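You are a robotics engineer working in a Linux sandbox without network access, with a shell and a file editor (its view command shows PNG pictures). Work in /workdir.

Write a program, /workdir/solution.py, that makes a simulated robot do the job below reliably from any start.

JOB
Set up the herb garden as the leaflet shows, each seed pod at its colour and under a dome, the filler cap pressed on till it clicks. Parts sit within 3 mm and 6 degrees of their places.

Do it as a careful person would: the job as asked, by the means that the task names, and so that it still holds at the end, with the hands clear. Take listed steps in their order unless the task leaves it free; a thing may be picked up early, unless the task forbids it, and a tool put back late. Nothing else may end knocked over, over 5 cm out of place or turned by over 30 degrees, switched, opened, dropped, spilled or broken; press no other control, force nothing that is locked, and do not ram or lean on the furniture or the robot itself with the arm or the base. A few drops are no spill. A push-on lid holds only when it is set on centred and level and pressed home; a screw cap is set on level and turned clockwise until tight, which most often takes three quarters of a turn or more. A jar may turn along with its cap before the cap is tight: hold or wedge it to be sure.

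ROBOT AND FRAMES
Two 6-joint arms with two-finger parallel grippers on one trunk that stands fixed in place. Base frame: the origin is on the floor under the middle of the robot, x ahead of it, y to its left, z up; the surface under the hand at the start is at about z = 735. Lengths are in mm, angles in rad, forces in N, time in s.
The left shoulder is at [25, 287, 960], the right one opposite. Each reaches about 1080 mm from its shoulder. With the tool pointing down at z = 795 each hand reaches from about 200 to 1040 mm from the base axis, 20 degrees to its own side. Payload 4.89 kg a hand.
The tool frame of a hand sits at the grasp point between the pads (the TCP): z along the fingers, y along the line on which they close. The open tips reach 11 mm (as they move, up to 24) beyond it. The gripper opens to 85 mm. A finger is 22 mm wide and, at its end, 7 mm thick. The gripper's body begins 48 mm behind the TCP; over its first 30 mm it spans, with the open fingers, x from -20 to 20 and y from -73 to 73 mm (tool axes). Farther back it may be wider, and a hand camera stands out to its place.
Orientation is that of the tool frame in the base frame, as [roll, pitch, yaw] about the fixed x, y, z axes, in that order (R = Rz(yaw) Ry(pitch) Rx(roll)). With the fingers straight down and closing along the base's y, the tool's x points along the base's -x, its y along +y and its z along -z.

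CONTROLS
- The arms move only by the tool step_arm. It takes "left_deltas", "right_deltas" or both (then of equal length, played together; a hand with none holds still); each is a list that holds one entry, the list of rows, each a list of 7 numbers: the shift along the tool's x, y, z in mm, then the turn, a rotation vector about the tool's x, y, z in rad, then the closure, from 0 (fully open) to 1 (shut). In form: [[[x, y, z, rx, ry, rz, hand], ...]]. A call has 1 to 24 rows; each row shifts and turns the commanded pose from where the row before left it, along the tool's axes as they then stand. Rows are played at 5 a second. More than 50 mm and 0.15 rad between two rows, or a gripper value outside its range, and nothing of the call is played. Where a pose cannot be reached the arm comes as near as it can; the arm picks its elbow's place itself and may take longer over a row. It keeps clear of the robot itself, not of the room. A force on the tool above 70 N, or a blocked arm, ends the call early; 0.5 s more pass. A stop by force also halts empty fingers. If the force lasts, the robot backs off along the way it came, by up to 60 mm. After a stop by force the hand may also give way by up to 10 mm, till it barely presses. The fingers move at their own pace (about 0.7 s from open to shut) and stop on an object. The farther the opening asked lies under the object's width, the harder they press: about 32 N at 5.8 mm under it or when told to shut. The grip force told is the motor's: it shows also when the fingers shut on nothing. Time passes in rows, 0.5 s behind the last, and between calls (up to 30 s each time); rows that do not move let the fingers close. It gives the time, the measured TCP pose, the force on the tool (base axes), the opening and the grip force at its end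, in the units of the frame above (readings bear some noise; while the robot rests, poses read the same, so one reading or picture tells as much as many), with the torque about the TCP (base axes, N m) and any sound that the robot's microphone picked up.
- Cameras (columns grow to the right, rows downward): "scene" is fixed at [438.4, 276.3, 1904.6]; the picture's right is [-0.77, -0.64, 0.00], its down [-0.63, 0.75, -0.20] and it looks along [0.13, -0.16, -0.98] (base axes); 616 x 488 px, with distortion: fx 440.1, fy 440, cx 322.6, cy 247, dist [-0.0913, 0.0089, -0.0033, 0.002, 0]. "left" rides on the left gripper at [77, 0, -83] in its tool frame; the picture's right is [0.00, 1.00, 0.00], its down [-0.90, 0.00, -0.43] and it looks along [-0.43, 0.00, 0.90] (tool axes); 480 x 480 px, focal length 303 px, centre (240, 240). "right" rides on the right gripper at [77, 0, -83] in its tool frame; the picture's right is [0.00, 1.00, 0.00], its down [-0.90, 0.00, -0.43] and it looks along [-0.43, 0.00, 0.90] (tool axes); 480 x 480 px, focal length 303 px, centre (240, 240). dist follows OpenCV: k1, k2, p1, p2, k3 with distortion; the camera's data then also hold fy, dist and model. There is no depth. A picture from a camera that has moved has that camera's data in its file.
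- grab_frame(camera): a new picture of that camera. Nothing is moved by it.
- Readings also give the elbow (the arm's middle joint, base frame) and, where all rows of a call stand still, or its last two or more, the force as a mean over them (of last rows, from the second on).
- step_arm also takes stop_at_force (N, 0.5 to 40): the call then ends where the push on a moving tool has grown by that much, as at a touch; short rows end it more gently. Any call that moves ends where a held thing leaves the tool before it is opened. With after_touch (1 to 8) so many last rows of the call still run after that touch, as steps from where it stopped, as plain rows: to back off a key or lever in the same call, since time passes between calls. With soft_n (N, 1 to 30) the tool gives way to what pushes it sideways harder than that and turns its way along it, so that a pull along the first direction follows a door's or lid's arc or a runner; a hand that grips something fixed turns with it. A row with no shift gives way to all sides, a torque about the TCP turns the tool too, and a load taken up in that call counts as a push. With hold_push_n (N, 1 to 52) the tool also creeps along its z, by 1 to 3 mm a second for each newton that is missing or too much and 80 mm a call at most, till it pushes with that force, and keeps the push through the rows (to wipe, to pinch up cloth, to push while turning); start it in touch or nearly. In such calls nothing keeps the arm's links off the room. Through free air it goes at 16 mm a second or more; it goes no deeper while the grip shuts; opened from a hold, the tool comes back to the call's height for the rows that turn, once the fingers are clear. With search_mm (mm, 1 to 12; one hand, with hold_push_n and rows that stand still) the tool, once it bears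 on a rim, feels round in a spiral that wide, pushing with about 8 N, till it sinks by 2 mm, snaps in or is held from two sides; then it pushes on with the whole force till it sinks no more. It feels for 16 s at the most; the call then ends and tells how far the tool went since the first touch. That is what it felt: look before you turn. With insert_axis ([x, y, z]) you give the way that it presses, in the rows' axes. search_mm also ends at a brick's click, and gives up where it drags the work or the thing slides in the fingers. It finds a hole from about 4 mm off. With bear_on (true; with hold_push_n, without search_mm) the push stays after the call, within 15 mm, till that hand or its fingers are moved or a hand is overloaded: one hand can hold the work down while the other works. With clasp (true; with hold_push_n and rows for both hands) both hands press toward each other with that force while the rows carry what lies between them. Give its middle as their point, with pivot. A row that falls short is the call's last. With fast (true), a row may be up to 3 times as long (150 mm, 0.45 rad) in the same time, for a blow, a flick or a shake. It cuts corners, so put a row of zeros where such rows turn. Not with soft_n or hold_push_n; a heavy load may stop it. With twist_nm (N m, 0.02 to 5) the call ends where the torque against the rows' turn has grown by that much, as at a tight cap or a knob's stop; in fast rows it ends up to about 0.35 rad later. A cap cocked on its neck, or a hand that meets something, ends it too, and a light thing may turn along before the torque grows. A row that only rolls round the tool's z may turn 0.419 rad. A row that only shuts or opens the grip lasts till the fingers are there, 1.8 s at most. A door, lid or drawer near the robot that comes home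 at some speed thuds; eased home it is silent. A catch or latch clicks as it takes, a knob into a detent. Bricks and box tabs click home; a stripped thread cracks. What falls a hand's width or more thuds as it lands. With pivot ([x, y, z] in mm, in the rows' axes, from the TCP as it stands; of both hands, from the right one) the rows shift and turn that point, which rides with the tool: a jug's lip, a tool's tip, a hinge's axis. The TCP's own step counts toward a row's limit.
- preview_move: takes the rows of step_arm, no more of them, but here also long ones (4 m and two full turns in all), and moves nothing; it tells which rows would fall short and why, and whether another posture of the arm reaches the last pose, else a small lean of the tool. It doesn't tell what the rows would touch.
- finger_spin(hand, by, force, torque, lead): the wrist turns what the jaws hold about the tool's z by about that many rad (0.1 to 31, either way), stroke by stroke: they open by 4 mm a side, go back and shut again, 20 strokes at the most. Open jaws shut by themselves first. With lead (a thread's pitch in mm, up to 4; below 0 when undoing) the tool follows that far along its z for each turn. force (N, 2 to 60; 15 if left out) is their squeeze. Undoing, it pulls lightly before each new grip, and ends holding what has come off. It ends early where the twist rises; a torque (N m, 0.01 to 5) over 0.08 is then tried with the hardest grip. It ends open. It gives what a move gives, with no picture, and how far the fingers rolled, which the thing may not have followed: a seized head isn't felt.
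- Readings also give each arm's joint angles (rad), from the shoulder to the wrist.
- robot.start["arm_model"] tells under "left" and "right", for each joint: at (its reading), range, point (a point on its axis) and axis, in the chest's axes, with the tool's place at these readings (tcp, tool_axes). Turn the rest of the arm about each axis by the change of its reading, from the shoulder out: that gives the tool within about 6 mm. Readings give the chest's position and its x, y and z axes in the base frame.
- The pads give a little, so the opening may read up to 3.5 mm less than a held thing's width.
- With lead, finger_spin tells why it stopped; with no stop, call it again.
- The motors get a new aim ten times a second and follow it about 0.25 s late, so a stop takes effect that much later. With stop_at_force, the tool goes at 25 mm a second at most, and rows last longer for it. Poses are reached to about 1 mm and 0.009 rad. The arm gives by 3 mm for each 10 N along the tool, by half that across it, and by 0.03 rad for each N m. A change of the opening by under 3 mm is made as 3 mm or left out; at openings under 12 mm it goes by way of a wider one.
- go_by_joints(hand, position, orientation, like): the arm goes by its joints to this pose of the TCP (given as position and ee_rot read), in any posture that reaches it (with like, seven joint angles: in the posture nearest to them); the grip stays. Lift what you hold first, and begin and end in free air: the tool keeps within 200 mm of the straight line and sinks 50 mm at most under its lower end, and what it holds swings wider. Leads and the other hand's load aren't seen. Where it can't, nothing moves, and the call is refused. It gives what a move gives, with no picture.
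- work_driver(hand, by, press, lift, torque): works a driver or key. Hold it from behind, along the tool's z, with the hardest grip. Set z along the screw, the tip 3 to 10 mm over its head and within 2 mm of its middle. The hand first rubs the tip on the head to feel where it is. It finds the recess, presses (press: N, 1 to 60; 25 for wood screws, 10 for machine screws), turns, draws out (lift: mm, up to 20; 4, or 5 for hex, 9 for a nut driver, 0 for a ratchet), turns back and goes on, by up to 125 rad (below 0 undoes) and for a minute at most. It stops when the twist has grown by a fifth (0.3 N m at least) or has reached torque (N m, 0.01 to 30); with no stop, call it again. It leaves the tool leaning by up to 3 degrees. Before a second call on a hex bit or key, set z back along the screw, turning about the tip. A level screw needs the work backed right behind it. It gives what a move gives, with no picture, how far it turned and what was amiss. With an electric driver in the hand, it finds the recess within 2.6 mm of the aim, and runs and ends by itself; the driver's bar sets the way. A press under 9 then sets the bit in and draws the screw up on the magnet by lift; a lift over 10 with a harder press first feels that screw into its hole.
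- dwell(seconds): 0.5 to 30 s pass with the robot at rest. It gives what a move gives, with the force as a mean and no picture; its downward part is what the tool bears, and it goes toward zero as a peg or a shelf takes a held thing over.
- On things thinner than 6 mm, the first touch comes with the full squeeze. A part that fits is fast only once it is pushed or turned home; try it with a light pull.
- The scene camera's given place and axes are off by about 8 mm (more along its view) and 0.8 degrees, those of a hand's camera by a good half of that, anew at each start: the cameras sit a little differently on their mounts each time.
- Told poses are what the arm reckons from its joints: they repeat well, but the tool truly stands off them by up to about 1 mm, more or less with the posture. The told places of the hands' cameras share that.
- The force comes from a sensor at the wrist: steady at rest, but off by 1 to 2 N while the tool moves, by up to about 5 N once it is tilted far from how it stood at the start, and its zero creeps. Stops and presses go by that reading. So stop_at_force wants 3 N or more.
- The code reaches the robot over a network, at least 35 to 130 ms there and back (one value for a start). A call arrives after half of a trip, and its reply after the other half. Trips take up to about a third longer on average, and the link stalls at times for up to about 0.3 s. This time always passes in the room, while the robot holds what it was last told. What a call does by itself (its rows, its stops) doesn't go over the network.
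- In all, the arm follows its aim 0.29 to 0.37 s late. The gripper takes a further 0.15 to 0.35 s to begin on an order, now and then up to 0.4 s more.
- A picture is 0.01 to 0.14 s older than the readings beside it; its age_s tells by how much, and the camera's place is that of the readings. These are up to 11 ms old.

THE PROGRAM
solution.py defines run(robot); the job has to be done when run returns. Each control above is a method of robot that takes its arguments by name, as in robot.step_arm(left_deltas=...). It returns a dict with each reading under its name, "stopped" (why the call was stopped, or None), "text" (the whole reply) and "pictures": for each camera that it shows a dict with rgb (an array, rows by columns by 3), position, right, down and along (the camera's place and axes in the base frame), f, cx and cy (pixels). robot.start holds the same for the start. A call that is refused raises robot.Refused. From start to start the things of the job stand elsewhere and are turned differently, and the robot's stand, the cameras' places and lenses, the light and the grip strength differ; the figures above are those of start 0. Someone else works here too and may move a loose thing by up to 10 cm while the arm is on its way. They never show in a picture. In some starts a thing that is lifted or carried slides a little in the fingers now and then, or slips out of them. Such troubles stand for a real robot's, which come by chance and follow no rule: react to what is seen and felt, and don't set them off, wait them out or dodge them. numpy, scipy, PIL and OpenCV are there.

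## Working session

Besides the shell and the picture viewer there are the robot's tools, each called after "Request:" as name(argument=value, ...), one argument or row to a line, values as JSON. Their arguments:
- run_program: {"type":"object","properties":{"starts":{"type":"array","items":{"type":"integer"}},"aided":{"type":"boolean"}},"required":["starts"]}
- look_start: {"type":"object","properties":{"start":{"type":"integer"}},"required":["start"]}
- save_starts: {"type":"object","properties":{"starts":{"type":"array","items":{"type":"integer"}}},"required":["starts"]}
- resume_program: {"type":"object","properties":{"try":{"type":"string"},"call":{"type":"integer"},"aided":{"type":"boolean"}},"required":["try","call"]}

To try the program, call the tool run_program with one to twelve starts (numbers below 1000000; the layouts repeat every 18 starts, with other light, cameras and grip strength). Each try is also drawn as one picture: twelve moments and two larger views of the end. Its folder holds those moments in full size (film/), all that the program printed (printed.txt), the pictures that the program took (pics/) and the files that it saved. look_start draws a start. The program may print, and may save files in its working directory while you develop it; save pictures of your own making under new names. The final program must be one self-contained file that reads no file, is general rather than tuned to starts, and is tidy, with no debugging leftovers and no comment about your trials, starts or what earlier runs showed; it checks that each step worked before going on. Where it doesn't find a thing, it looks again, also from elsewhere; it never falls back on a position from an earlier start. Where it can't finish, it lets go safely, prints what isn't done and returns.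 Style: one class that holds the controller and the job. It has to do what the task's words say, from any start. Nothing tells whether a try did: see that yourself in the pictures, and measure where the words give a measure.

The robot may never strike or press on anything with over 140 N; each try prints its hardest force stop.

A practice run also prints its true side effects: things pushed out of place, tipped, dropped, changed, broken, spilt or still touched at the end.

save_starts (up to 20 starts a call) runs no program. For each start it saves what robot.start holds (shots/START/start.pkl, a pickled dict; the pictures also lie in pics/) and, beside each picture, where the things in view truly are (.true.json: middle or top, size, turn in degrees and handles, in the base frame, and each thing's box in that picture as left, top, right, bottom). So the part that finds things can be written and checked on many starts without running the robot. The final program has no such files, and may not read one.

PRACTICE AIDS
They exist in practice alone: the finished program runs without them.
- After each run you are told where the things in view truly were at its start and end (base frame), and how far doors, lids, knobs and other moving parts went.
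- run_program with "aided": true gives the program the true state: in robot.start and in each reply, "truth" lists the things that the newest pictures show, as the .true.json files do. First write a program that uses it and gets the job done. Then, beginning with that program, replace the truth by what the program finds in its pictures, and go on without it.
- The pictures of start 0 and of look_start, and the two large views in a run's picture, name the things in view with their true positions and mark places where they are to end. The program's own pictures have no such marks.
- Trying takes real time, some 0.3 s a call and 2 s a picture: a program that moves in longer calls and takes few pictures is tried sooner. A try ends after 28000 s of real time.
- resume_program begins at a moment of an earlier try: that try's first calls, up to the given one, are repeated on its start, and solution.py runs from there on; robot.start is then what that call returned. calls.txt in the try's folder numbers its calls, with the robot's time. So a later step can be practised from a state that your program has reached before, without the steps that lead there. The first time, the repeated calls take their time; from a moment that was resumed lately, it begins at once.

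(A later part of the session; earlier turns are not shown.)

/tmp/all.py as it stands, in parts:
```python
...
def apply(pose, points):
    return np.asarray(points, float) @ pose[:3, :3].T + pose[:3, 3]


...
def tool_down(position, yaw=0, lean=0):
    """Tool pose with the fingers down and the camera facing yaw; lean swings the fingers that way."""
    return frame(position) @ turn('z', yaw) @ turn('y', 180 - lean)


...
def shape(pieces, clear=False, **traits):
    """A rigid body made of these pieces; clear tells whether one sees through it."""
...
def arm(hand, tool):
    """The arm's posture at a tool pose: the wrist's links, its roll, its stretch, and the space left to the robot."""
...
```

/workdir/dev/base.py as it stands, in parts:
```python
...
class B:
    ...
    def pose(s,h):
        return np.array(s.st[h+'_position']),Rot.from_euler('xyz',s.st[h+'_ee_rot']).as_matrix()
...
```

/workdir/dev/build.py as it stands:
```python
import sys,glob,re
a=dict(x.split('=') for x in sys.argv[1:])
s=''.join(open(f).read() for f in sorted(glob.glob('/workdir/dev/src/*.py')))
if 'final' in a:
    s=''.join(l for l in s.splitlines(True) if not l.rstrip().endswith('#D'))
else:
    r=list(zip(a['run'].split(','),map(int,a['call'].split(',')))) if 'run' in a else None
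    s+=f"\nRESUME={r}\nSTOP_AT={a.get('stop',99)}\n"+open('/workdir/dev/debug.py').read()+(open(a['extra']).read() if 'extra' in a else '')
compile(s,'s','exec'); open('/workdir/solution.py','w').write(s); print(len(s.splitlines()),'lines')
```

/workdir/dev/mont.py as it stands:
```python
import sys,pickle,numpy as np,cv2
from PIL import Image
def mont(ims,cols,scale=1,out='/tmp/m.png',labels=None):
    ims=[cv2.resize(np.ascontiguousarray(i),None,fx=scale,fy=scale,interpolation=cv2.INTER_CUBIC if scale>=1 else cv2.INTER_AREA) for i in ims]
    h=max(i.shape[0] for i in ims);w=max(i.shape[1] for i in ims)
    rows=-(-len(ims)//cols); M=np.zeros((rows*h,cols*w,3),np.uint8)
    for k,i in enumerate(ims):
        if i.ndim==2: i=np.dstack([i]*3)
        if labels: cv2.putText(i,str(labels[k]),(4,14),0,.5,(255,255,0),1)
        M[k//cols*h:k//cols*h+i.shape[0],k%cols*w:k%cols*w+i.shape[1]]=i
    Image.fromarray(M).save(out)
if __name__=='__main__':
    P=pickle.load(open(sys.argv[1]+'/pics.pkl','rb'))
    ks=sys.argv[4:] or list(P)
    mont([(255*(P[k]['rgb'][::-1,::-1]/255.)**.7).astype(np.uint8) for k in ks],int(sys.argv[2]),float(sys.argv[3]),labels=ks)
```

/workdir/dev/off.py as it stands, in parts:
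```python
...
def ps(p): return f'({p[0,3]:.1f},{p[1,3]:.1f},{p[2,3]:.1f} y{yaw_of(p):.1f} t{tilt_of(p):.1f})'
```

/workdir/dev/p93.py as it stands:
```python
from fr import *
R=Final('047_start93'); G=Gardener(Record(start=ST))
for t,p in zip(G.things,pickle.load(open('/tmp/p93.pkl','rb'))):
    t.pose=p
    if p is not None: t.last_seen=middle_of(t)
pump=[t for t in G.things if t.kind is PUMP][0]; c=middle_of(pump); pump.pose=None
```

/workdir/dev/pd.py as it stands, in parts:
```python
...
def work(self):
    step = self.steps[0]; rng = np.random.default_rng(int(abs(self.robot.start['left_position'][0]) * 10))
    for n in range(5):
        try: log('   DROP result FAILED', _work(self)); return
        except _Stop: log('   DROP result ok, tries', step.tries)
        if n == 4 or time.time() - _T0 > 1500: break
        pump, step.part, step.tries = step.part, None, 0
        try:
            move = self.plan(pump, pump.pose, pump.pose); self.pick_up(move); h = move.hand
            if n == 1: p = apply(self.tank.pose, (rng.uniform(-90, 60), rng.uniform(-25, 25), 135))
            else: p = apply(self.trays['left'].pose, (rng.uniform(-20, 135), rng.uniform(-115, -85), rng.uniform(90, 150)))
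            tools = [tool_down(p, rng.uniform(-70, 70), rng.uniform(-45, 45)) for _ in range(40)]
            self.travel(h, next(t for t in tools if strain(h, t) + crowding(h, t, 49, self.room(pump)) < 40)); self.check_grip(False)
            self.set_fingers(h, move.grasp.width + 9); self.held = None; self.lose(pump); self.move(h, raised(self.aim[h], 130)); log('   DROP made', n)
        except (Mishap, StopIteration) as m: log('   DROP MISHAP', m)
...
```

```bash
cat /tmp/bash_jobs.1000/d7c9a031e471/stdout | tail -22; cd /workdir/dev; python - <<'E'
from p93 import *
print(apply(inv(G.trays['left'].pose),c), apply(inv(G.trays['left'].pose),G.tank.pose[:3,3]))
E
```

```text
70_handle.py
identical
046_start79 [] [('lamp post', '(331.0,366.7,777.7 y117.8 t93.9)')] 27042.5 | 38
046_start80 [] [] 30616.1 | 37
046_start81 [] [('lamp post', '(489.8,451.7,766.8 y137.0 t95.5)')] 31689.1 | 40
046_start82 [] [] 25340.8 | 36
046_start83 [] [('lamp post', '(383.3,532.5,758.8 y-2.1 t95.5)')] 30205.5 | 40
046_start84 [] [('lamp post', '(654.2,378.9,805.0 y95.7 t106.4)')] 34224.2 | 40
046_start85 [] [] 31722.2 | 37
046_start86 [] [] 29345.0 | 38
046_start87 [] [('lamp post', '(346.8,310.5,775.4 y-98.0 t89.9)')] 25752.2 | 41
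046_start88 [] [] 29571.7 | 38
047_start89 [] [] 34140.6 | 38
047_start90 [] [('lamp post', '(596.6,476.9,756.4 y-1.5 t94.7)')] 34312.5 | 42
047_start91 ['leaflet'] [] 32494.6 | 38
047_start92 [] [] 36233.4 | 38
047_start93 [] [('net pot', '(382.6,428.5,749.8 y145.3 t71.1)')] 27169.5 | 47
047_start94 [] [('net pot', '(529.7,427.0,751.0 y87.2 t81.5)'), ('lamp post', '(487.3,398.1,768.0 y85.8 t89.9)')] 31897.9 | 49
047_start95 [] [('lamp post', '(621.9,358.7,753.5 y163.8 t90.7)')] 36369.2 | 37
047_start96 [] [] 31849.1 | 34
047_start97 [] [('lamp post', '(332.0,366.4,778.7 y118.1 t94.1)')] 27047.0 | 37
047_start98 [] [] 30624.5 | 35
[ -23.88 -139.57   25.75] [322.28  -3.79  -0.13]
```

```bash
cd /workdir/dev; sed -i 's/rng.uniform(-20, 135)/rng.uniform(-75, 125)/' pd.py; python build.py stop=1 extra=pd.py
```

```text
1896 lines
```

Request:
run_program(
  starts=[93,95,90,84],
)

```text
start 93: the program ran to its end; ended at 1387 s after 526 calls; force stops 0; side effects: none; picture: runs/048_start93/film.png
truly, at the start (base frame, mm): herb garden tank middle [433.0, -10.0, 773.0], turned -82.0 degrees; water pump middle [297.0, 339.0, 761.0], turned -70.0 degrees; planting deck middle [527.0, 306.0, 751.0], turned -92.0 degrees; net pot middle [360.0, 439.0, 759.0], turned -126.0 degrees; basil seed pod middle [396.0, -366.0, 769.0], turned -150.0 degrees; sprouting dome middle [372.0, -206.0, 757.0], turned -92.0 degrees; net pot middle [412.0, 363.0, 765.0], turned -92.0 degrees; chives seed pod middle [434.0, -208.0, 769.0], turned -92.0 degrees; sprouting dome middle [334.0, -257.0, 757.0], turned -92.0 degrees; net pot middle [410.0, 311.0, 765.0], turned -92.0 degrees; dill seed pod middle [430.0, -314.0, 769.0], turned -92.0 degrees;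 sprouting dome middle [368.0, -311.0, 757.0], turned -92.0 degrees; net pot middle [408.0, 258.0, 765.0], turned -92.0 degrees; mint seed pod middle [426.0, -419.0, 769.0], turned -92.0 degrees; sprouting dome middle [330.0, -363.0, 757.0], turned -92.0 degrees; net pot middle [405.0, 205.0, 765.0], turned -92.0 degrees
truly, at the end (base frame, mm): herb garden tank middle [433.0, -10.0, 773.0], turned -82.0 degrees; water pump middle [453.0, -7.0, 766.0], turned 98.0 degrees; planting deck middle [527.0, 306.0, 751.0], turned -92.0 degrees; net pot middle [360.0, 439.0, 759.0], turned -126.0 degrees; basil seed pod middle [396.0, -366.0, 769.0], turned -150.0 degrees; sprouting dome middle [372.0, -206.0, 757.0], turned -92.0 degrees; net pot middle [412.0, 363.0, 765.0], turned -92.0 degrees; chives seed pod middle [434.0, -208.0, 769.0], turned -92.0 degrees; sprouting dome middle [334.0, -257.0, 757.0], turned -92.0 degrees; net pot middle [410.0, 311.0, 765.0], turned -92.0 degrees; dill seed pod middle [430.0, -314.0, 769.0], turned -92.0 degrees; sprouting dome middle [368.0, -311.0, 757.0], turned -92.0 degrees; net pot middle [408.0, 258.0, 765.0], turned -92.0 degrees; mint seed pod middle [426.0, -419.0, 769.0], turned -92.0 degrees; sprouting dome middle [330.0, -363.0, 757.0], turned -92.0 degrees; net pot middle [405.0, 205.0, 765.0], turned -92.0 degrees
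The herb garden is set up.

start 95: the program ran to its end; ended at 719 s after 293 calls; force stops 0; side effects: none; picture: runs/048_start95/film.png
truly, at the start (base frame, mm): herb garden tank middle [810.0, 33.0, 773.0], turned -89.0 degrees; water pump middle [713.0, 393.0, 761.0], turned 169.0 degrees; planting deck middle [895.0, 358.0, 751.0], turned -84.0 degrees; net pot middle [721.0, 466.0, 765.0], turned -20.0 degrees; basil seed pod middle [772.0, -336.0, 769.0], turned -89.0 degrees; sprouting dome middle [706.0, -179.0, 757.0], turned -89.0 degrees; net pot middle [773.0, 398.0, 765.0], turned -84.0 degrees; chives seed pod middle [768.0, -178.0, 769.0], turned -89.0 degrees; sprouting dome middle [671.0, -232.0, 757.0], turned -89.0 degrees; net pot middle [779.0, 345.0, 765.0], turned -84.0 degrees; dill seed pod middle [770.0, -283.0, 769.0], turned -89.0 degrees; sprouting dome middle [708.0, -284.0, 757.0], turned -89.0 degrees; net pot middle [785.0, 293.0, 765.0], turned -84.0 degrees; mint seed pod middle [773.0, -389.0, 769.0], turned -89.0 degrees; sprouting dome middle [674.0, -338.0, 757.0], turned -89.0 degrees; net pot middle [790.0, 240.0, 765.0], turned -84.0 degrees
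truly, at the end (base frame, mm): herb garden tank middle [810.0, 33.0, 773.0], turned -89.0 degrees; water pump middle [830.0, 34.0, 766.0], turned -89.0 degrees; planting deck middle [895.0, 358.0, 751.0], turned -84.0 degrees; net pot middle [721.0, 466.0, 765.0], turned -20.0 degrees; basil seed pod middle [772.0, -336.0, 769.0], turned -89.0 degrees; sprouting dome middle [706.0, -179.0, 757.0], turned -89.0 degrees; net pot middle [773.0, 398.0, 765.0], turned -84.0 degrees; chives seed pod middle [768.0, -178.0, 769.0], turned -89.0 degrees; sprouting dome middle [671.0, -232.0, 757.0], turned -89.0 degrees; net pot middle [779.0, 345.0, 765.0], turned -84.0 degrees; dill seed pod middle [770.0, -283.0, 769.0], turned -89.0 degrees; sprouting dome middle [708.0, -284.0, 757.0], turned -89.0 degrees; net pot middle [785.0, 293.0, 765.0], turned -84.0 degrees; mint seed pod middle [773.0, -389.0, 769.0], turned -89.0 degrees; sprouting dome middle [674.0, -338.0, 757.0], turned -89.0 degrees; net pot middle [790.0, 240.0, 765.0], turned -84.0 degrees
The herb garden is set up.

start 90: the program ran to its end; ended at 965 s after 359 calls; force stops 0; side effects: none; picture: runs/048_start90/film.png
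truly, at the start (base frame, mm): herb garden tank middle [660.0, 19.0, 773.0], turned -10.0 degrees; water pump middle [623.0, 420.0, 761.0], turned 112.0 degrees; planting deck middle [787.0, 361.0, 751.0], turned -84.0 degrees; net pot middle [660.0, 455.0, 765.0], turned -84.0 degrees; basil seed pod middle [663.0, -324.0, 769.0], turned -92.0 degrees; sprouting dome middle [608.0, -163.0, 757.0], turned -92.0 degrees; net pot middle [665.0, 402.0, 765.0], turned -84.0 degrees; chives seed pod middle [670.0, -166.0, 769.0], turned -92.0 degrees; sprouting dome middle [570.0, -214.0, 757.0], turned -92.0 degrees; net pot middle [671.0, 350.0, 765.0], turned -84.0 degrees; dill seed pod middle [665.0, -271.0, 769.0], turned -92.0 degrees; sprouting dome middle [603.0, -269.0, 757.0], turned -92.0 degrees; net pot middle [676.0, 297.0, 765.0], turned -84.0 degrees; mint seed pod middle [661.0, -377.0, 769.0], turned -92.0 degrees; sprouting dome middle [565.0, -320.0, 757.0], turned -92.0 degrees; net pot middle [681.0, 245.0, 765.0], turned -84.0 degrees
truly, at the end (base frame, mm): herb garden tank middle [660.0, 19.0, 773.0], turned -10.0 degrees; water pump middle [663.0, 37.0, 766.0], turned 170.0 degrees; planting deck middle [787.0, 361.0, 751.0], turned -84.0 degrees; net pot middle [660.0, 455.0, 765.0], turned -84.0 degrees; basil seed pod middle [663.0, -324.0, 769.0], turned -92.0 degrees; sprouting dome middle [608.0, -163.0, 757.0], turned -92.0 degrees; net pot middle [665.0, 402.0, 765.0], turned -84.0 degrees; chives seed pod middle [670.0, -166.0, 769.0], turned -92.0 degrees; sprouting dome middle [570.0, -214.0, 757.0], turned -92.0 degrees; net pot middle [671.0, 350.0, 765.0], turned -84.0 degrees; dill seed pod middle [665.0, -271.0, 769.0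], turned -92.0 degrees; sprouting dome middle [603.0, -269.0, 757.0], turned -92.0 degrees; net pot middle [676.0, 297.0, 765.0], turned -84.0 degrees; mint seed pod middle [661.0, -377.0, 769.0], turned -92.0 degrees; sprouting dome middle [565.0, -320.0, 757.0], turned -92.0 degrees; net pot middle [681.0, 245.0, 765.0], turned -84.0 degrees
The herb garden is set up.

start 84: the program ran to its end; ended at 670 s after 258 calls; force stops 0; side effects: none; picture: runs/048_start84/film.png
truly, at the start (base frame, mm): herb garden tank middle [722.0, 37.0, 773.0], turned -91.0 degrees; water pump middle [596.0, 329.0, 761.0], turned -86.0 degrees; planting deck middle [779.0, 355.0, 751.0], turned -88.0 degrees; net pot middle [659.0, 457.0, 765.0], turned -88.0 degrees; basil seed pod middle [670.0, -318.0, 769.0], turned -90.0 degrees; sprouting dome middle [608.0, -159.0, 757.0], turned -90.0 degrees; net pot middle [660.0, 404.0, 765.0], turned -88.0 degrees; chives seed pod middle [670.0, -159.0, 769.0], turned -90.0 degrees; sprouting dome middle [572.0, -212.0, 757.0], turned -90.0 degrees; net pot middle [662.0, 350.0, 765.0], turned -89.0 degrees; dill seed pod middle [670.0, -265.0, 769.0], turned -90.0 degrees; sprouting dome middle [608.0, -265.0, 757.0], turned -90.0 degrees; net pot middle [664.0, 298.0, 765.0], turned -88.0 degrees; mint seed pod middle [670.0, -371.0, 769.0], turned -90.0 degrees; sprouting dome middle [572.0, -318.0, 757.0], turned -90.0 degrees; net pot middle [631.0, 238.0, 765.0], turned 176.0 degrees
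truly, at the end (base frame, mm): herb garden tank middle [722.0, 37.0, 773.0], turned -91.0 degrees; water pump middle [742.0, 37.0, 766.0], turned 89.0 degrees; planting deck middle [779.0, 355.0, 751.0], turned -88.0 degrees; net pot middle [659.0, 457.0, 765.0], turned -88.0 degrees; basil seed pod middle [670.0, -318.0, 769.0], turned -90.0 degrees; sprouting dome middle [608.0, -159.0, 757.0], turned -90.0 degrees; net pot middle [660.0, 404.0, 765.0], turned -87.0 degrees; chives seed pod middle [670.0, -159.0, 769.0], turned -90.0 degrees; sprouting dome middle [572.0, -212.0, 757.0], turned -90.0 degrees; net pot middle [662.0, 350.0, 765.0], turned -89.0 degrees; dill seed pod middle [670.0, -265.0, 769.0], turned -90.0 degrees; sprouting dome middle [608.0, -265.0, 757.0], turned -90.0 degrees; net pot middle [664.0, 298.0, 765.0], turned -88.0 degrees; mint seed pod middle [670.0, -371.0, 769.0], turned -90.0 degrees; sprouting dome middle [572.0, -318.0, 757.0], turned -90.0 degrees; net pot middle [631.0, 238.0, 765.0], turned 176.0 degrees
The herb garden is set up.
```

```bash
cd /workdir/runs; for s in 93 95 90 84; do echo "--- $s"; grep -E "DROP|MISHAP|CRASH|found pump|not found pump|plan |no plan|stop:" 048_start$s/log.txt | cut -c1-150; done
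```

```text
--- 93
   found pump (296.9,338.8,739.4 y109.6 t0.0) 0.44
   plan lamp post(357.1,348.5,739.4 y86.9 t0.0) PARK(570.0,-119.0,750.0 y90.0 t90.0) left c61 (12,14) w14 o30/30 lean 45/45
   plan lamp post(357.1,348.5,739.4 y86.9 t0.0) PARK(570.0,-119.0,750.0 y90.0 t90.0) left c61 (12,14) w14 o30/30 lean 45/45
   plan pump(296.9,338.8,739.4 y109.6 t0.0)  left c9 (4,5) w40 o56/56 lean 24/24
   stop: stopped in row 8 (left hand): the held thing left the tool; the commanded pose is now the measured one [ 1.1 -0.2 -0.2]
   MISHAP the pump slipped out of the fingers
   found pump (451.7,-8.3,741.5 y99.0 t0.0) 0.45
   DROP result ok, tries 7
   DROP made 0
   found pump (306.3,357.8,759.0 y63.6 t91.4) 0.58
   plan pump(306.3,357.8,759.0 y63.6 t91.4) PARK(710.0,300.0,735.0 y-45.0 t0.0) left c44 (15,11) w30 o39/46 lean 46/45
   plan pump(306.3,357.8,759.0 y63.6 t91.4) PARK(710.0,300.0,735.0 y-45.0 t0.0) left c44 (15,11) w30 o39/46 lean 46/45
   found pump (709.5,299.9,735.0 y134.3 t0.0) 0.62
   plan pump(709.5,299.9,735.0 y134.3 t0.0)  left c3 (1,2) w40 o56/56 lean 0/0
   DROP result ok, tries 5
   DROP made 1
   found pump (405.4,79.1,781.2 y111.3 t149.1) 0.58
   plan pump(405.4,79.1,781.2 y111.3 t149.1) PARK(725.4,315.4,754.7 y-135.0 t90.0) left c1131 (7,16) w30 o39/46 lean 5/54
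   found pump (726.2,315.8,753.8 y28.9 t90.7) 0.68
   plan pump(726.2,315.8,753.8 y28.9 t90.7) PARK(710.0,300.0,735.0 y-90.0 t0.0) left c57 (23,12) w30 o35/46 lean 46/45
   found pump (710.8,301.4,735.0 y89.9 t0.0) 0.65
   plan pump(710.8,301.4,735.0 y89.9 t0.0)  left c3 (0,2) w40 o56/56 lean 0/0
   stop: stopped in row 7 (left hand): the held thing left the tool; the commanded pose is now the measured one [ 0.6 -1.  -0.6]
   MISHAP the pump slipped out of the fingers
   found pump (662.8,246.5,735.0 y107.5 t0.0) 0.61
   plan pump(662.8,246.5,735.0 y107.5 t0.0)  left c3 (1,2) w40 o56/56 lean 0/0
   DROP result ok, tries 8
   DROP made 2
   found pump (294.4,389.6,756.4 y-5.1 t90.3) 0.45
   plan pump(294.4,389.6,756.4 y-5.1 t90.3) PARK(690.0,320.0,735.0 y90.0 t0.0) left c46 (17,7) w40 o56/56 lean 55/36
   found pump (688.4,319.0,777.1 y88.4 t179.6) 0.76
   plan pump(688.4,319.0,777.1 y88.4 t179.6) PARK(668.2,300.0,749.9 y90.0 t90.0) left c70 (17,7) w40 o56/56 lean 54/36
   found pump (667.6,299.5,748.8 y90.3 t89.9) 0.68
   plan pump(667.6,299.5,748.8 y90.3 t89.9)  left c33 (25,8) w40 o56/56 lean 54/36
   MISHAP the fingers did not get hold of the pump
   found pump (667.8,299.6,748.9 y90.5 t90.2) 0.72
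   plan pump(667.8,299.6,748.9 y90.5 t90.2)  left c32 (24,8) w40 o56/56 lean 54/36
   stop: stopped in row 15 (left hand): the arm was blocked (hand on something outside); the commanded pose is now the measured one [-0.2 -0.8 -0.6]
   MISHAP the fingers did not get hold of the pump
   found pump (667.5,299.8,748.3 y89.9 t89.6) 0.71
   plan pump(667.5,299.8,748.3 y89.9 t89.6)  left c31 (24,8) w40 o56/56 lean 54/36
   MISHAP the fingers did not get hold of the pump
   found pump (667.7,299.5,748.7 y90.4 t89.8) 0.7
   plan pump(667.7,299.5,748.7 y90.4 t89.8)  left c32 (25,8) w40 o56/56 lean 54/36
   stop: stopped in row 12 (left hand): the arm was blocked; the commanded pose is now the measured one [-1.5 -0.8  0. ]
   MISHAP the fingers did not get hold of the pump
   found pump (667.6,299.7,749.3 y90.2 t90.4) 0.74
   plan pump(667.6,299.7,749.3 y90.2 t90.4)  left c33 (25,8) w40 o56/56 lean 54/36
   MISHAP the fingers did not get hold of the pump
   found pump (667.7,299.8,748.2 y90.0 t89.6) 0.72
   plan pump(667.7,299.8,748.2 y90.0 t89.6) PARK(710.0,300.0,735.0 y45.0 t0.0) left c43 (14,11) w40 o56/56 lean 45/45
   found pump (708.8,300.9,735.0 y44.5 t0.0) 0.64
   plan pump(708.8,300.9,735.0 y44.5 t0.0)  left c3 (1,2) w40 o56/56 lean 0/0
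   DROP result ok, tries 18
   DROP made 3
   found pump (312.4,261.6,753.3 y-43.9 t91.0) 0.52
   plan pump(312.4,261.6,753.3 y-43.9 t91.0) PARK(694.6,284.6,749.9 y135.0 t90.0) left c53 (3,4) w33 o49/49 lean 14/12
   stop: stopped in row 5 (left hand): the held thing left the tool; the commanded pose is now the measured one [-0.4 -1.6 -0.1]
   MISHAP the pump slipped out of the fingers
   found pump (646.8,327.1,753.4 y122.6 t89.9) 0.64
   plan pump(646.8,327.1,753.4 y122.6 t89.9) PARK(710.0,300.0,735.0 y-45.0 t0.0) left c40 (11,11) w30 o46/46 lean 45/45
   found pump (708.7,300.7,735.0 y133.0 t0.0) 0.64
   plan pump(708.7,300.7,735.0 y133.0 t0.0)  left c3 (1,2) w40 o56/56 lean 0/0
   DROP result ok, tries 6
--- 95
   found pump (713.6,392.7,739.3 y167.5 t0.0) 0.46
   plan pump(713.6,392.7,739.3 y167.5 t0.0)  left c18 (11,3) w40 o49/56 lean 24/24
   plan pump(713.6,392.7,739.3 y167.5 t0.0)  left c18 (11,3) w40 o49/56 lean 24/24
   stop: stopped in row 3 (left hand): it sank and bears again, or is held from two sides; the commanded pose is now the measured one [0.  1.1 1. ]
   DROP result ok, tries 3
   DROP made 0
   found pump (717.3,321.5,752.0 y-151.7 t89.7) 0.42
   plan pump(717.3,321.5,752.0 y-151.7 t89.7) PARK(650.0,100.0,735.0 y90.0 t0.0) left c46 (13,11) w40 o56/56 lean 45/45
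   plan pump(717.3,321.5,752.0 y-151.7 t89.7) PARK(650.0,100.0,735.0 y90.0 t0.0) left c46 (13,11) w40 o56/56 lean 45/45
   found pump (648.5,99.4,735.0 y88.1 t0.0) 0.59
   plan pump(648.5,99.4,735.0 y88.1 t0.0)  left c3 (1,2) w40 o56/56 lean 0/0
   DROP result ok, tries 5
   DROP made 1
   found pump (770.1,-39.3,757.0 y26.9 t88.2) 0.46
   plan pump(770.1,-39.3,757.0 y26.9 t88.2) PARK(650.0,-18.2,749.9 y0.0 t90.0) left c99 (22,4) w33 o38/49 lean 24/24
   stop: None [ 0.3 -0.4 -1.3]
   MISHAP the left hand was stopped on its way
   no plan
   plan pump(631.3,477.8,1032.0 y26.7 t87.8) PARK(650.0,121.8,749.9 y0.0 t90.0) left c49 (4,4) w33 o49/49 lean 24/24
   found pump (649.9,122.7,748.3 y0.7 t91.1) 0.63
   plan pump(649.9,122.7,748.3 y0.7 t91.1) PARK(650.0,100.0,735.0 y90.0 t0.0) left c45 (12,11) w40 o56/56 lean 46/45
   found pump (647.8,99.9,735.0 y91.3 t0.0) 0.57
   plan pump(647.8,99.9,735.0 y91.3 t0.0)  left c3 (1,2) w40 o56/56 lean 0/0
   DROP result ok, tries 8
   DROP made 2
   found pump (679.7,330.8,739.3 y39.1 t0.0) 0.45
   plan pump(679.7,330.8,739.3 y39.1 t0.0)  left c3 (1,2) w40 o56/56 lean 0/0
   DROP result ok, tries 2
   DROP made 3
   found pump (672.2,275.6,739.3 y86.6 t0.0) 0.5
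   plan pump(672.2,275.6,739.3 y86.6 t0.0)  left c3 (1,2) w40 o56/56 lean 0/0
   DROP result ok, tries 2
--- 90
   found pump (623.0,420.0,739.7 y112.0 t0.0) 0.41
   plan pump(623.0,420.0,739.7 y112.0 t0.0)  left c7 (5,2) w40 o56/56 lean 12/12
   plan pump(623.0,420.0,739.7 y112.0 t0.0)  left c7 (5,2) w40 o56/56 lean 12/12
   DROP result ok, tries 3
   DROP made 0
   found pump (597.0,395.3,739.7 y135.3 t0.0) 0.39
   plan pump(597.0,395.3,739.7 y135.3 t0.0) PARK(690.0,580.0,735.0 y-90.0 t0.0) left c20 (1,1) w30 o46/46 lean 0/0
   found pump (689.4,580.1,735.0 y87.8 t0.0) 0.57
   plan pump(689.4,580.1,735.0 y87.8 t0.0)  left c3 (1,3) w40 o56/56 lean 0/0
   DROP result ok, tries 4
   DROP made 1
   found pump (605.6,36.2,759.9 y56.8 t81.0) 0.48
   plan pump(605.6,36.2,759.9 y56.8 t81.0) PARK(831.8,140.0,749.9 y-90.0 t90.0) right c70 (19,4) w40 o45/56 lean 16/24
   plan pump(605.6,36.2,759.9 y56.8 t81.0) PARK(831.8,140.0,749.9 y-90.0 t90.0) right c66 (16,4) w40 o45/56 lean 16/24
   found pump (830.3,140.4,748.8 y-89.4 t91.2) 0.6
   plan pump(830.3,140.4,748.8 y-89.4 t91.2) PARK(810.0,140.0,735.0 y0.0 t0.0) left c46 (11,12) w40 o56/56 lean 46/45
   plan pump(830.3,140.4,748.8 y-89.4 t91.2) PARK(810.0,140.0,735.0 y0.0 t0.0) left c46 (11,12) w40 o56/56 lean 46/45
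   found pump (809.0,141.9,735.0 y0.6 t0.0) 0.57
   plan pump(809.0,141.9,735.0 y0.6 t0.0)  left c4 (1,3) w40 o56/56 lean 0/0
   DROP result ok, tries 8
   DROP made 2
   found pump (556.6,324.5,754.2 y59.4 t90.2) 0.46
   plan pump(556.6,324.5,754.2 y59.4 t90.2) PARK(810.0,118.2,749.9 y180.0 t90.0) left c48 (1,1) w40 o56/56 lean 3/0
   found pump (809.7,118.9,749.1 y178.7 t90.3) 0.59
   plan pump(809.7,118.9,749.1 y178.7 t90.3) PARK(830.0,140.0,735.0 y90.0 t0.0) left c44 (15,11) w40 o56/56 lean 45/45
   found pump (827.8,140.3,735.0 y92.7 t0.0) 0.6
   plan pump(827.8,140.3,735.0 y92.7 t0.0)  left c3 (1,3) w40 o56/56 lean 0/0
   DROP result ok, tries 6
   DROP made 3
   found pump (638.8,261.5,747.3 y63.5 t29.6) 0.42
   plan pump(638.8,261.5,747.3 y63.5 t29.6)  left c5 (4,2) w40 o56/56 lean 18/12
   MISHAP the pump is not where it was
   found pump (581.5,345.2,739.7 y86.0 t0.0) 0.46
   plan pump(581.5,345.2,739.7 y86.0 t0.0)  left c3 (0,3) w40 o56/56 lean 0/0
   stop: stopped in row 3 (left hand): it sank and bears again, or is held from two sides; the commanded pose is now the measured one [1.7 0.5 0.6]
   DROP result ok, tries 4
--- 84
   found pump (595.5,329.8,739.7 y94.6 t0.0) 0.47
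   plan pump(595.5,329.8,739.7 y94.6 t0.0)  left c3 (0,2) w40 o56/56 lean 0/0
   plan pump(595.5,329.8,739.7 y94.6 t0.0)  left c3 (0,2) w40 o56/56 lean 0/0
   DROP result ok, tries 3
   DROP made 0
   found pump (566.0,277.2,739.7 y36.8 t0.0) 0.44
   plan pump(566.0,277.2,739.7 y36.8 t0.0)  left c3 (1,2) w40 o56/56 lean 0/0
   DROP result ok, tries 2
   DROP made 1
   found pump (679.2,96.8,757.0 y146.6 t90.5) 0.53
   plan pump(679.2,96.8,757.0 y146.6 t90.5) PARK(550.0,78.2,749.9 y180.0 t90.0) left c54 (4,2) w33 o49/49 lean 14/12
   found pump (549.6,78.8,748.1 y178.4 t90.2) 0.62
   plan pump(549.6,78.8,748.1 y178.4 t90.2) PARK(550.0,120.0,735.0 y135.0 t0.0) left c45 (12,12) w40 o56/56 lean 45/45
   found pump (548.8,118.9,735.0 y131.0 t0.0) 0.54
   plan pump(548.8,118.9,735.0 y131.0 t0.0)  left c3 (1,2) w40 o56/56 lean 0/0
   DROP result ok, tries 6
   DROP made 2
   found pump (593.2,345.1,739.7 y92.5 t0.0) 0.5
   plan pump(593.2,345.1,739.7 y92.5 t0.0)  left c3 (0,2) w40 o56/56 lean 0/0
   DROP result ok, tries 2
   DROP made 3
   found pump (591.5,291.1,739.7 y154.2 t0.0) 0.41
   plan pump(591.5,291.1,739.7 y154.2 t0.0)  left c4 (2,2) w40 o56/56 lean 0/0
   DROP result ok, tries 2
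```

```bash
cd /workdir/runs; grep -n -B12 -A3 "did not get hold" 048_start93/log.txt | grep -vE "review" | cut -c1-190 | head -70; grep -B8 -A6 "stopped on its way" 048_start95/log.txt | cut -c1-420; grep -E "found (leaflet|tray|tank|lamp post)" 048_start93/log.txt; ls 048_start93/film
```

```text
218-   touch -0.3 [0.6 0.1] [ 0.7 -0.6  0.9] 40.0 38.3
219-   LOST pump (668.2,300.0,749.9 y90.0 t90.0)
220-== step 0 pump call 319 t=829 real=939 cpu=254
222-   found pump (667.6,299.5,748.8 y90.3 t89.9) 0.68
223-== step 0 pump call 329 t=846 real=968 cpu=270
224-   plan pump(667.6,299.5,748.8 y90.3 t89.9)  left c33 (25,8) w40 o56/56 lean 54/36
225-   confirm#38 pump v115 0.63/140 d=[0.5 0.5 0.7] r=[-0.1 -0.   0.1]
226-   SHORT (711.3,300.1,757.9 y-178.7 t126.1) (715.0,299.9,768.1 y-178.6 t127.5) []
227-   grip False 55.9 0.1 [-1.3 -0.7  0.4]
228-   SHORT (715.0,299.1,829.2 y-178.6 t127.5) (712.8,299.2,819.0 y-178.7 t126.1) []
229-   LOST pump (666.8,300.0,748.8 y90.2 t89.9)
230:   MISHAP the fingers did not get hold of the pump
231-== step 0 pump call 334 t=874 real=985 cpu=270
233-   found pump (667.8,299.6,748.9 y90.5 t90.2) 0.72
234-== step 0 pump call 344 t=892 real=1013 cpu=285
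235-   plan pump(667.8,299.6,748.9 y90.5 t90.2)  left c32 (24,8) w40 o56/56 lean 54/36
236-   confirm#39 pump v121 0.64/139 d=[ 0.5 -0.1  0.7] r=[-0.1 -0.   0.1]
237-   stop: stopped in row 15 (left hand): the arm was blocked (hand on something outside); the commanded pose is now the measured one [-0.2 -0.8 -0.6]
238-   grip False 55.9 0.1 [-0.2 -0.8 -0.6]
239-   LOST pump (666.9,299.6,748.9 y90.3 t90.2)
240:   MISHAP the fingers did not get hold of the pump
241-== step 0 pump call 349 t=918 real=1028 cpu=285
243-   found pump (667.5,299.8,748.3 y89.9 t89.6) 0.71
244-== step 0 pump call 359 t=937 real=1057 cpu=300
245-   plan pump(667.5,299.8,748.3 y89.9 t89.6)  left c31 (24,8) w40 o56/56 lean 54/36
246-   confirm#40 pump v127 0.64/140 d=[0.4 0.1 0.6] r=[ 0.3  0.  -0.2]
247-   SHORT (711.3,300.0,757.6 y-179.7 t126.4) (714.7,300.2,766.6 y179.8 t127.6) []
248-   grip False 55.9 0.1 [-1.1 -0.4  0. ]
249-   SHORT (714.7,300.2,827.4 y179.8 t127.6) (712.7,300.3,818.2 y179.8 t126.4) []
250-   LOST pump (666.8,299.8,748.3 y90.3 t89.6)
251:   MISHAP the fingers did not get hold of the pump
252-== step 0 pump call 364 t=964 real=1073 cpu=301
254-   found pump (667.7,299.5,748.7 y90.4 t89.8) 0.7
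255-== step 0 pump call 374 t=982 real=1100 cpu=316
256-   plan pump(667.7,299.5,748.7 y90.4 t89.8)  left c32 (25,8) w40 o56/56 lean 54/36
257-   confirm#41 pump v133 0.63/140 d=[0.4 0.2 0.6] r=[-0.2 -0.   0.1]
258-   stop: stopped in row 12 (left hand): the arm was blocked; the commanded pose is now the measured one [-1.5 -0.8  0. ]
259-   grip False 55.9 0.0 [-1.5 -0.8  0. ]
260-   LOST pump (666.9,299.7,748.7 y90.2 t89.8)
261:   MISHAP the fingers did not get hold of the pump
262-== step 0 pump call 379 t=1007 real=1115 cpu=316
264-   found pump (667.6,299.7,749.3 y90.2 t90.4) 0.74
265-== step 0 pump call 389 t=1026 real=1141 cpu=330
266-   plan pump(667.6,299.7,749.3 y90.2 t90.4)  left c33 (25,8) w40 o56/56 lean 54/36
267-   confirm#42 pump v139 0.64/137 d=[0.4 0.2 0.6] r=[ 0.1  0.  -0.1]
268-   SHORT (711.5,300.0,757.9 y-178.5 t125.6) (715.8,300.2,769.7 y-178.2 t127.3) []
269-   grip False 55.9 0.1 [-1.6 -1.   0.1]
270-   SHORT (715.8,299.3,831.2 y-178.2 t127.3) (712.8,299.4,819.2 y-178.2 t125.8) []
271-   LOST pump (666.9,299.8,749.3 y90.3 t90.4)
272:   MISHAP the fingers did not get hold of the pump
273-== step 0 pump call 394 t=1051 real=1157 cpu=330
275-   found pump (667.7,299.8,748.2 y90.0 t89.6) 0.72
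== step 0 pump call 151 t=367 real=514 cpu=156
   plan pump(770.1,-39.3,757.0 y26.9 t88.2) PARK(650.0,-18.2,749.9 y0.0 t90.0) left c99 (22,4) w33 o38/49 lean 24/24
   confirm#18 pump v55 0.68/56 d=[ 0.3 -0.5  0.1] r=[-0.1  0.   0.3]
   grip True 34.1 33.8 [ 0.4 -0.5 -0.2]
   hold 0.60 gain -0.01 moved 0.8 d=[-0.5  0.   0.4] r=[ 0.   0.4 -0. ]
   held#19 pump v56 0.72/29 d=[0. 0. 0.] r=[0. 0. 0.]
   stop: None [ 0.3 -0.4 -1.3]
   SHORT (656.7,-34.8,802.4 y180.0 t156.0) (781.4,-50.0,872.6 y-154.3 t156.2) ['left hand out of reach, approached as far as the arm can: row 2 (row 2: joint 3 at its end (1 is at the shoulder); short by 11.0 mm and 0.0 rad)']
   MISHAP the left hand was stopped on its way
== step 0 pump call 160 t=418 real=556 cpu=164
   no plan
   register v59 0.59/1432 d=[ 0.8  0.4 -0.2] yaw -0.12
== step 0 pump call 167 t=440 real=581 cpu=169
   plan pump(631.3,477.8,1032.0 y26.7 t87.8) PARK(650.0,121.8,749.9 y0.0 t90.0) left c49 (4,4) w33 o49/49 lean 24/24
   hold 0.60 gain -0.00 moved 0.3 d=[0.2 0.  0.1] r=[ 0.  -0.8 -0. ]
   found tray (435.3,309.4,735.4 y-92.2 t0.0) 0.63
   found tray (459.9,-315.3,734.8 y-92.3 t0.0) 0.76
   found tank (419.1,-12.6,734.9 y-81.5 t0.0) 0.69
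   found leaflet (674.1,-9.4,735.4 y-97.5 t0.0) 0.82
   found lamp post (357.1,348.5,739.4 y86.9 t0.0) 0.6
   found lamp post (568.3,-119.0,749.6 y-5.4 t90.2) 0.65
00_0s.png
01_25s.png
02_99s.png
03_151s.png
04_225s.png
05_284s.png
06_420s.png
07_550s.png
08_773s.png
09_964s.png
10_1252s.png
11_1387s.png
```

```bash
cd /workdir/runs/048_start93; python - <<'E'
import cv2,numpy as np
a=cv2.imread('film/09_964s.png'); print(a.shape)
g=lambda im:(255*(im/255.)**.7).astype(np.uint8)
b=np.hstack([g(cv2.imread(f'v/{n}.png'))[::-1,::-1] for n in (110,0,115)])
a=cv2.resize(a,(1440,int(a.shape[0]*1440/a.shape[1])))
cv2.imwrite('/tmp/m.png',np.vstack([a,b]))
E
cd /workdir/dev; python - <<'E'
from off import *
for z in (757.9,768.5):
  T=tool_down((711.3,300.1,z),0,-54); print(ps(T),arm('left',T).joints, arm('left',T).stretch)
  T=tool_down((711.3,300.1,z),180,54); print(ps(T),arm('left',T).joints, arm('left',T).stretch)
E
```

```text
(400, 640, 3)
(711.3,300.1,757.9 y180.0 t126.0) [[907.08 300.1  900.14]
 [877.69 299.61 940.59]
 [848.31 299.12 981.04]
 [847.22 364.11 981.04]
 [846.14 429.1  981.04]] 786.4640095532378
(711.3,300.1,757.9 y-0.0 t126.0) [[907.08 300.1  900.14]
 [877.69 299.61 940.59]
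 [848.31 299.12 981.04]
 [847.22 364.11 981.04]
 [846.14 429.1  981.04]] 786.464009553238
(711.3,300.1,768.5 y180.0 t126.0) [[907.08 300.1  910.74]
 [877.69 299.61 951.19]
 [848.31 299.12 991.64]
 [847.22 364.11 991.64]
 [846.14 429.1  991.64]] 786.818966159607
(711.3,300.1,768.5 y-0.0 t126.0) [[907.08 300.1  910.74]
 [877.69 299.61 951.19]
 [848.31 299.12 991.64]
 [847.22 364.11 991.64]
 [846.14 429.1  991.64]] 786.8189661596073
```

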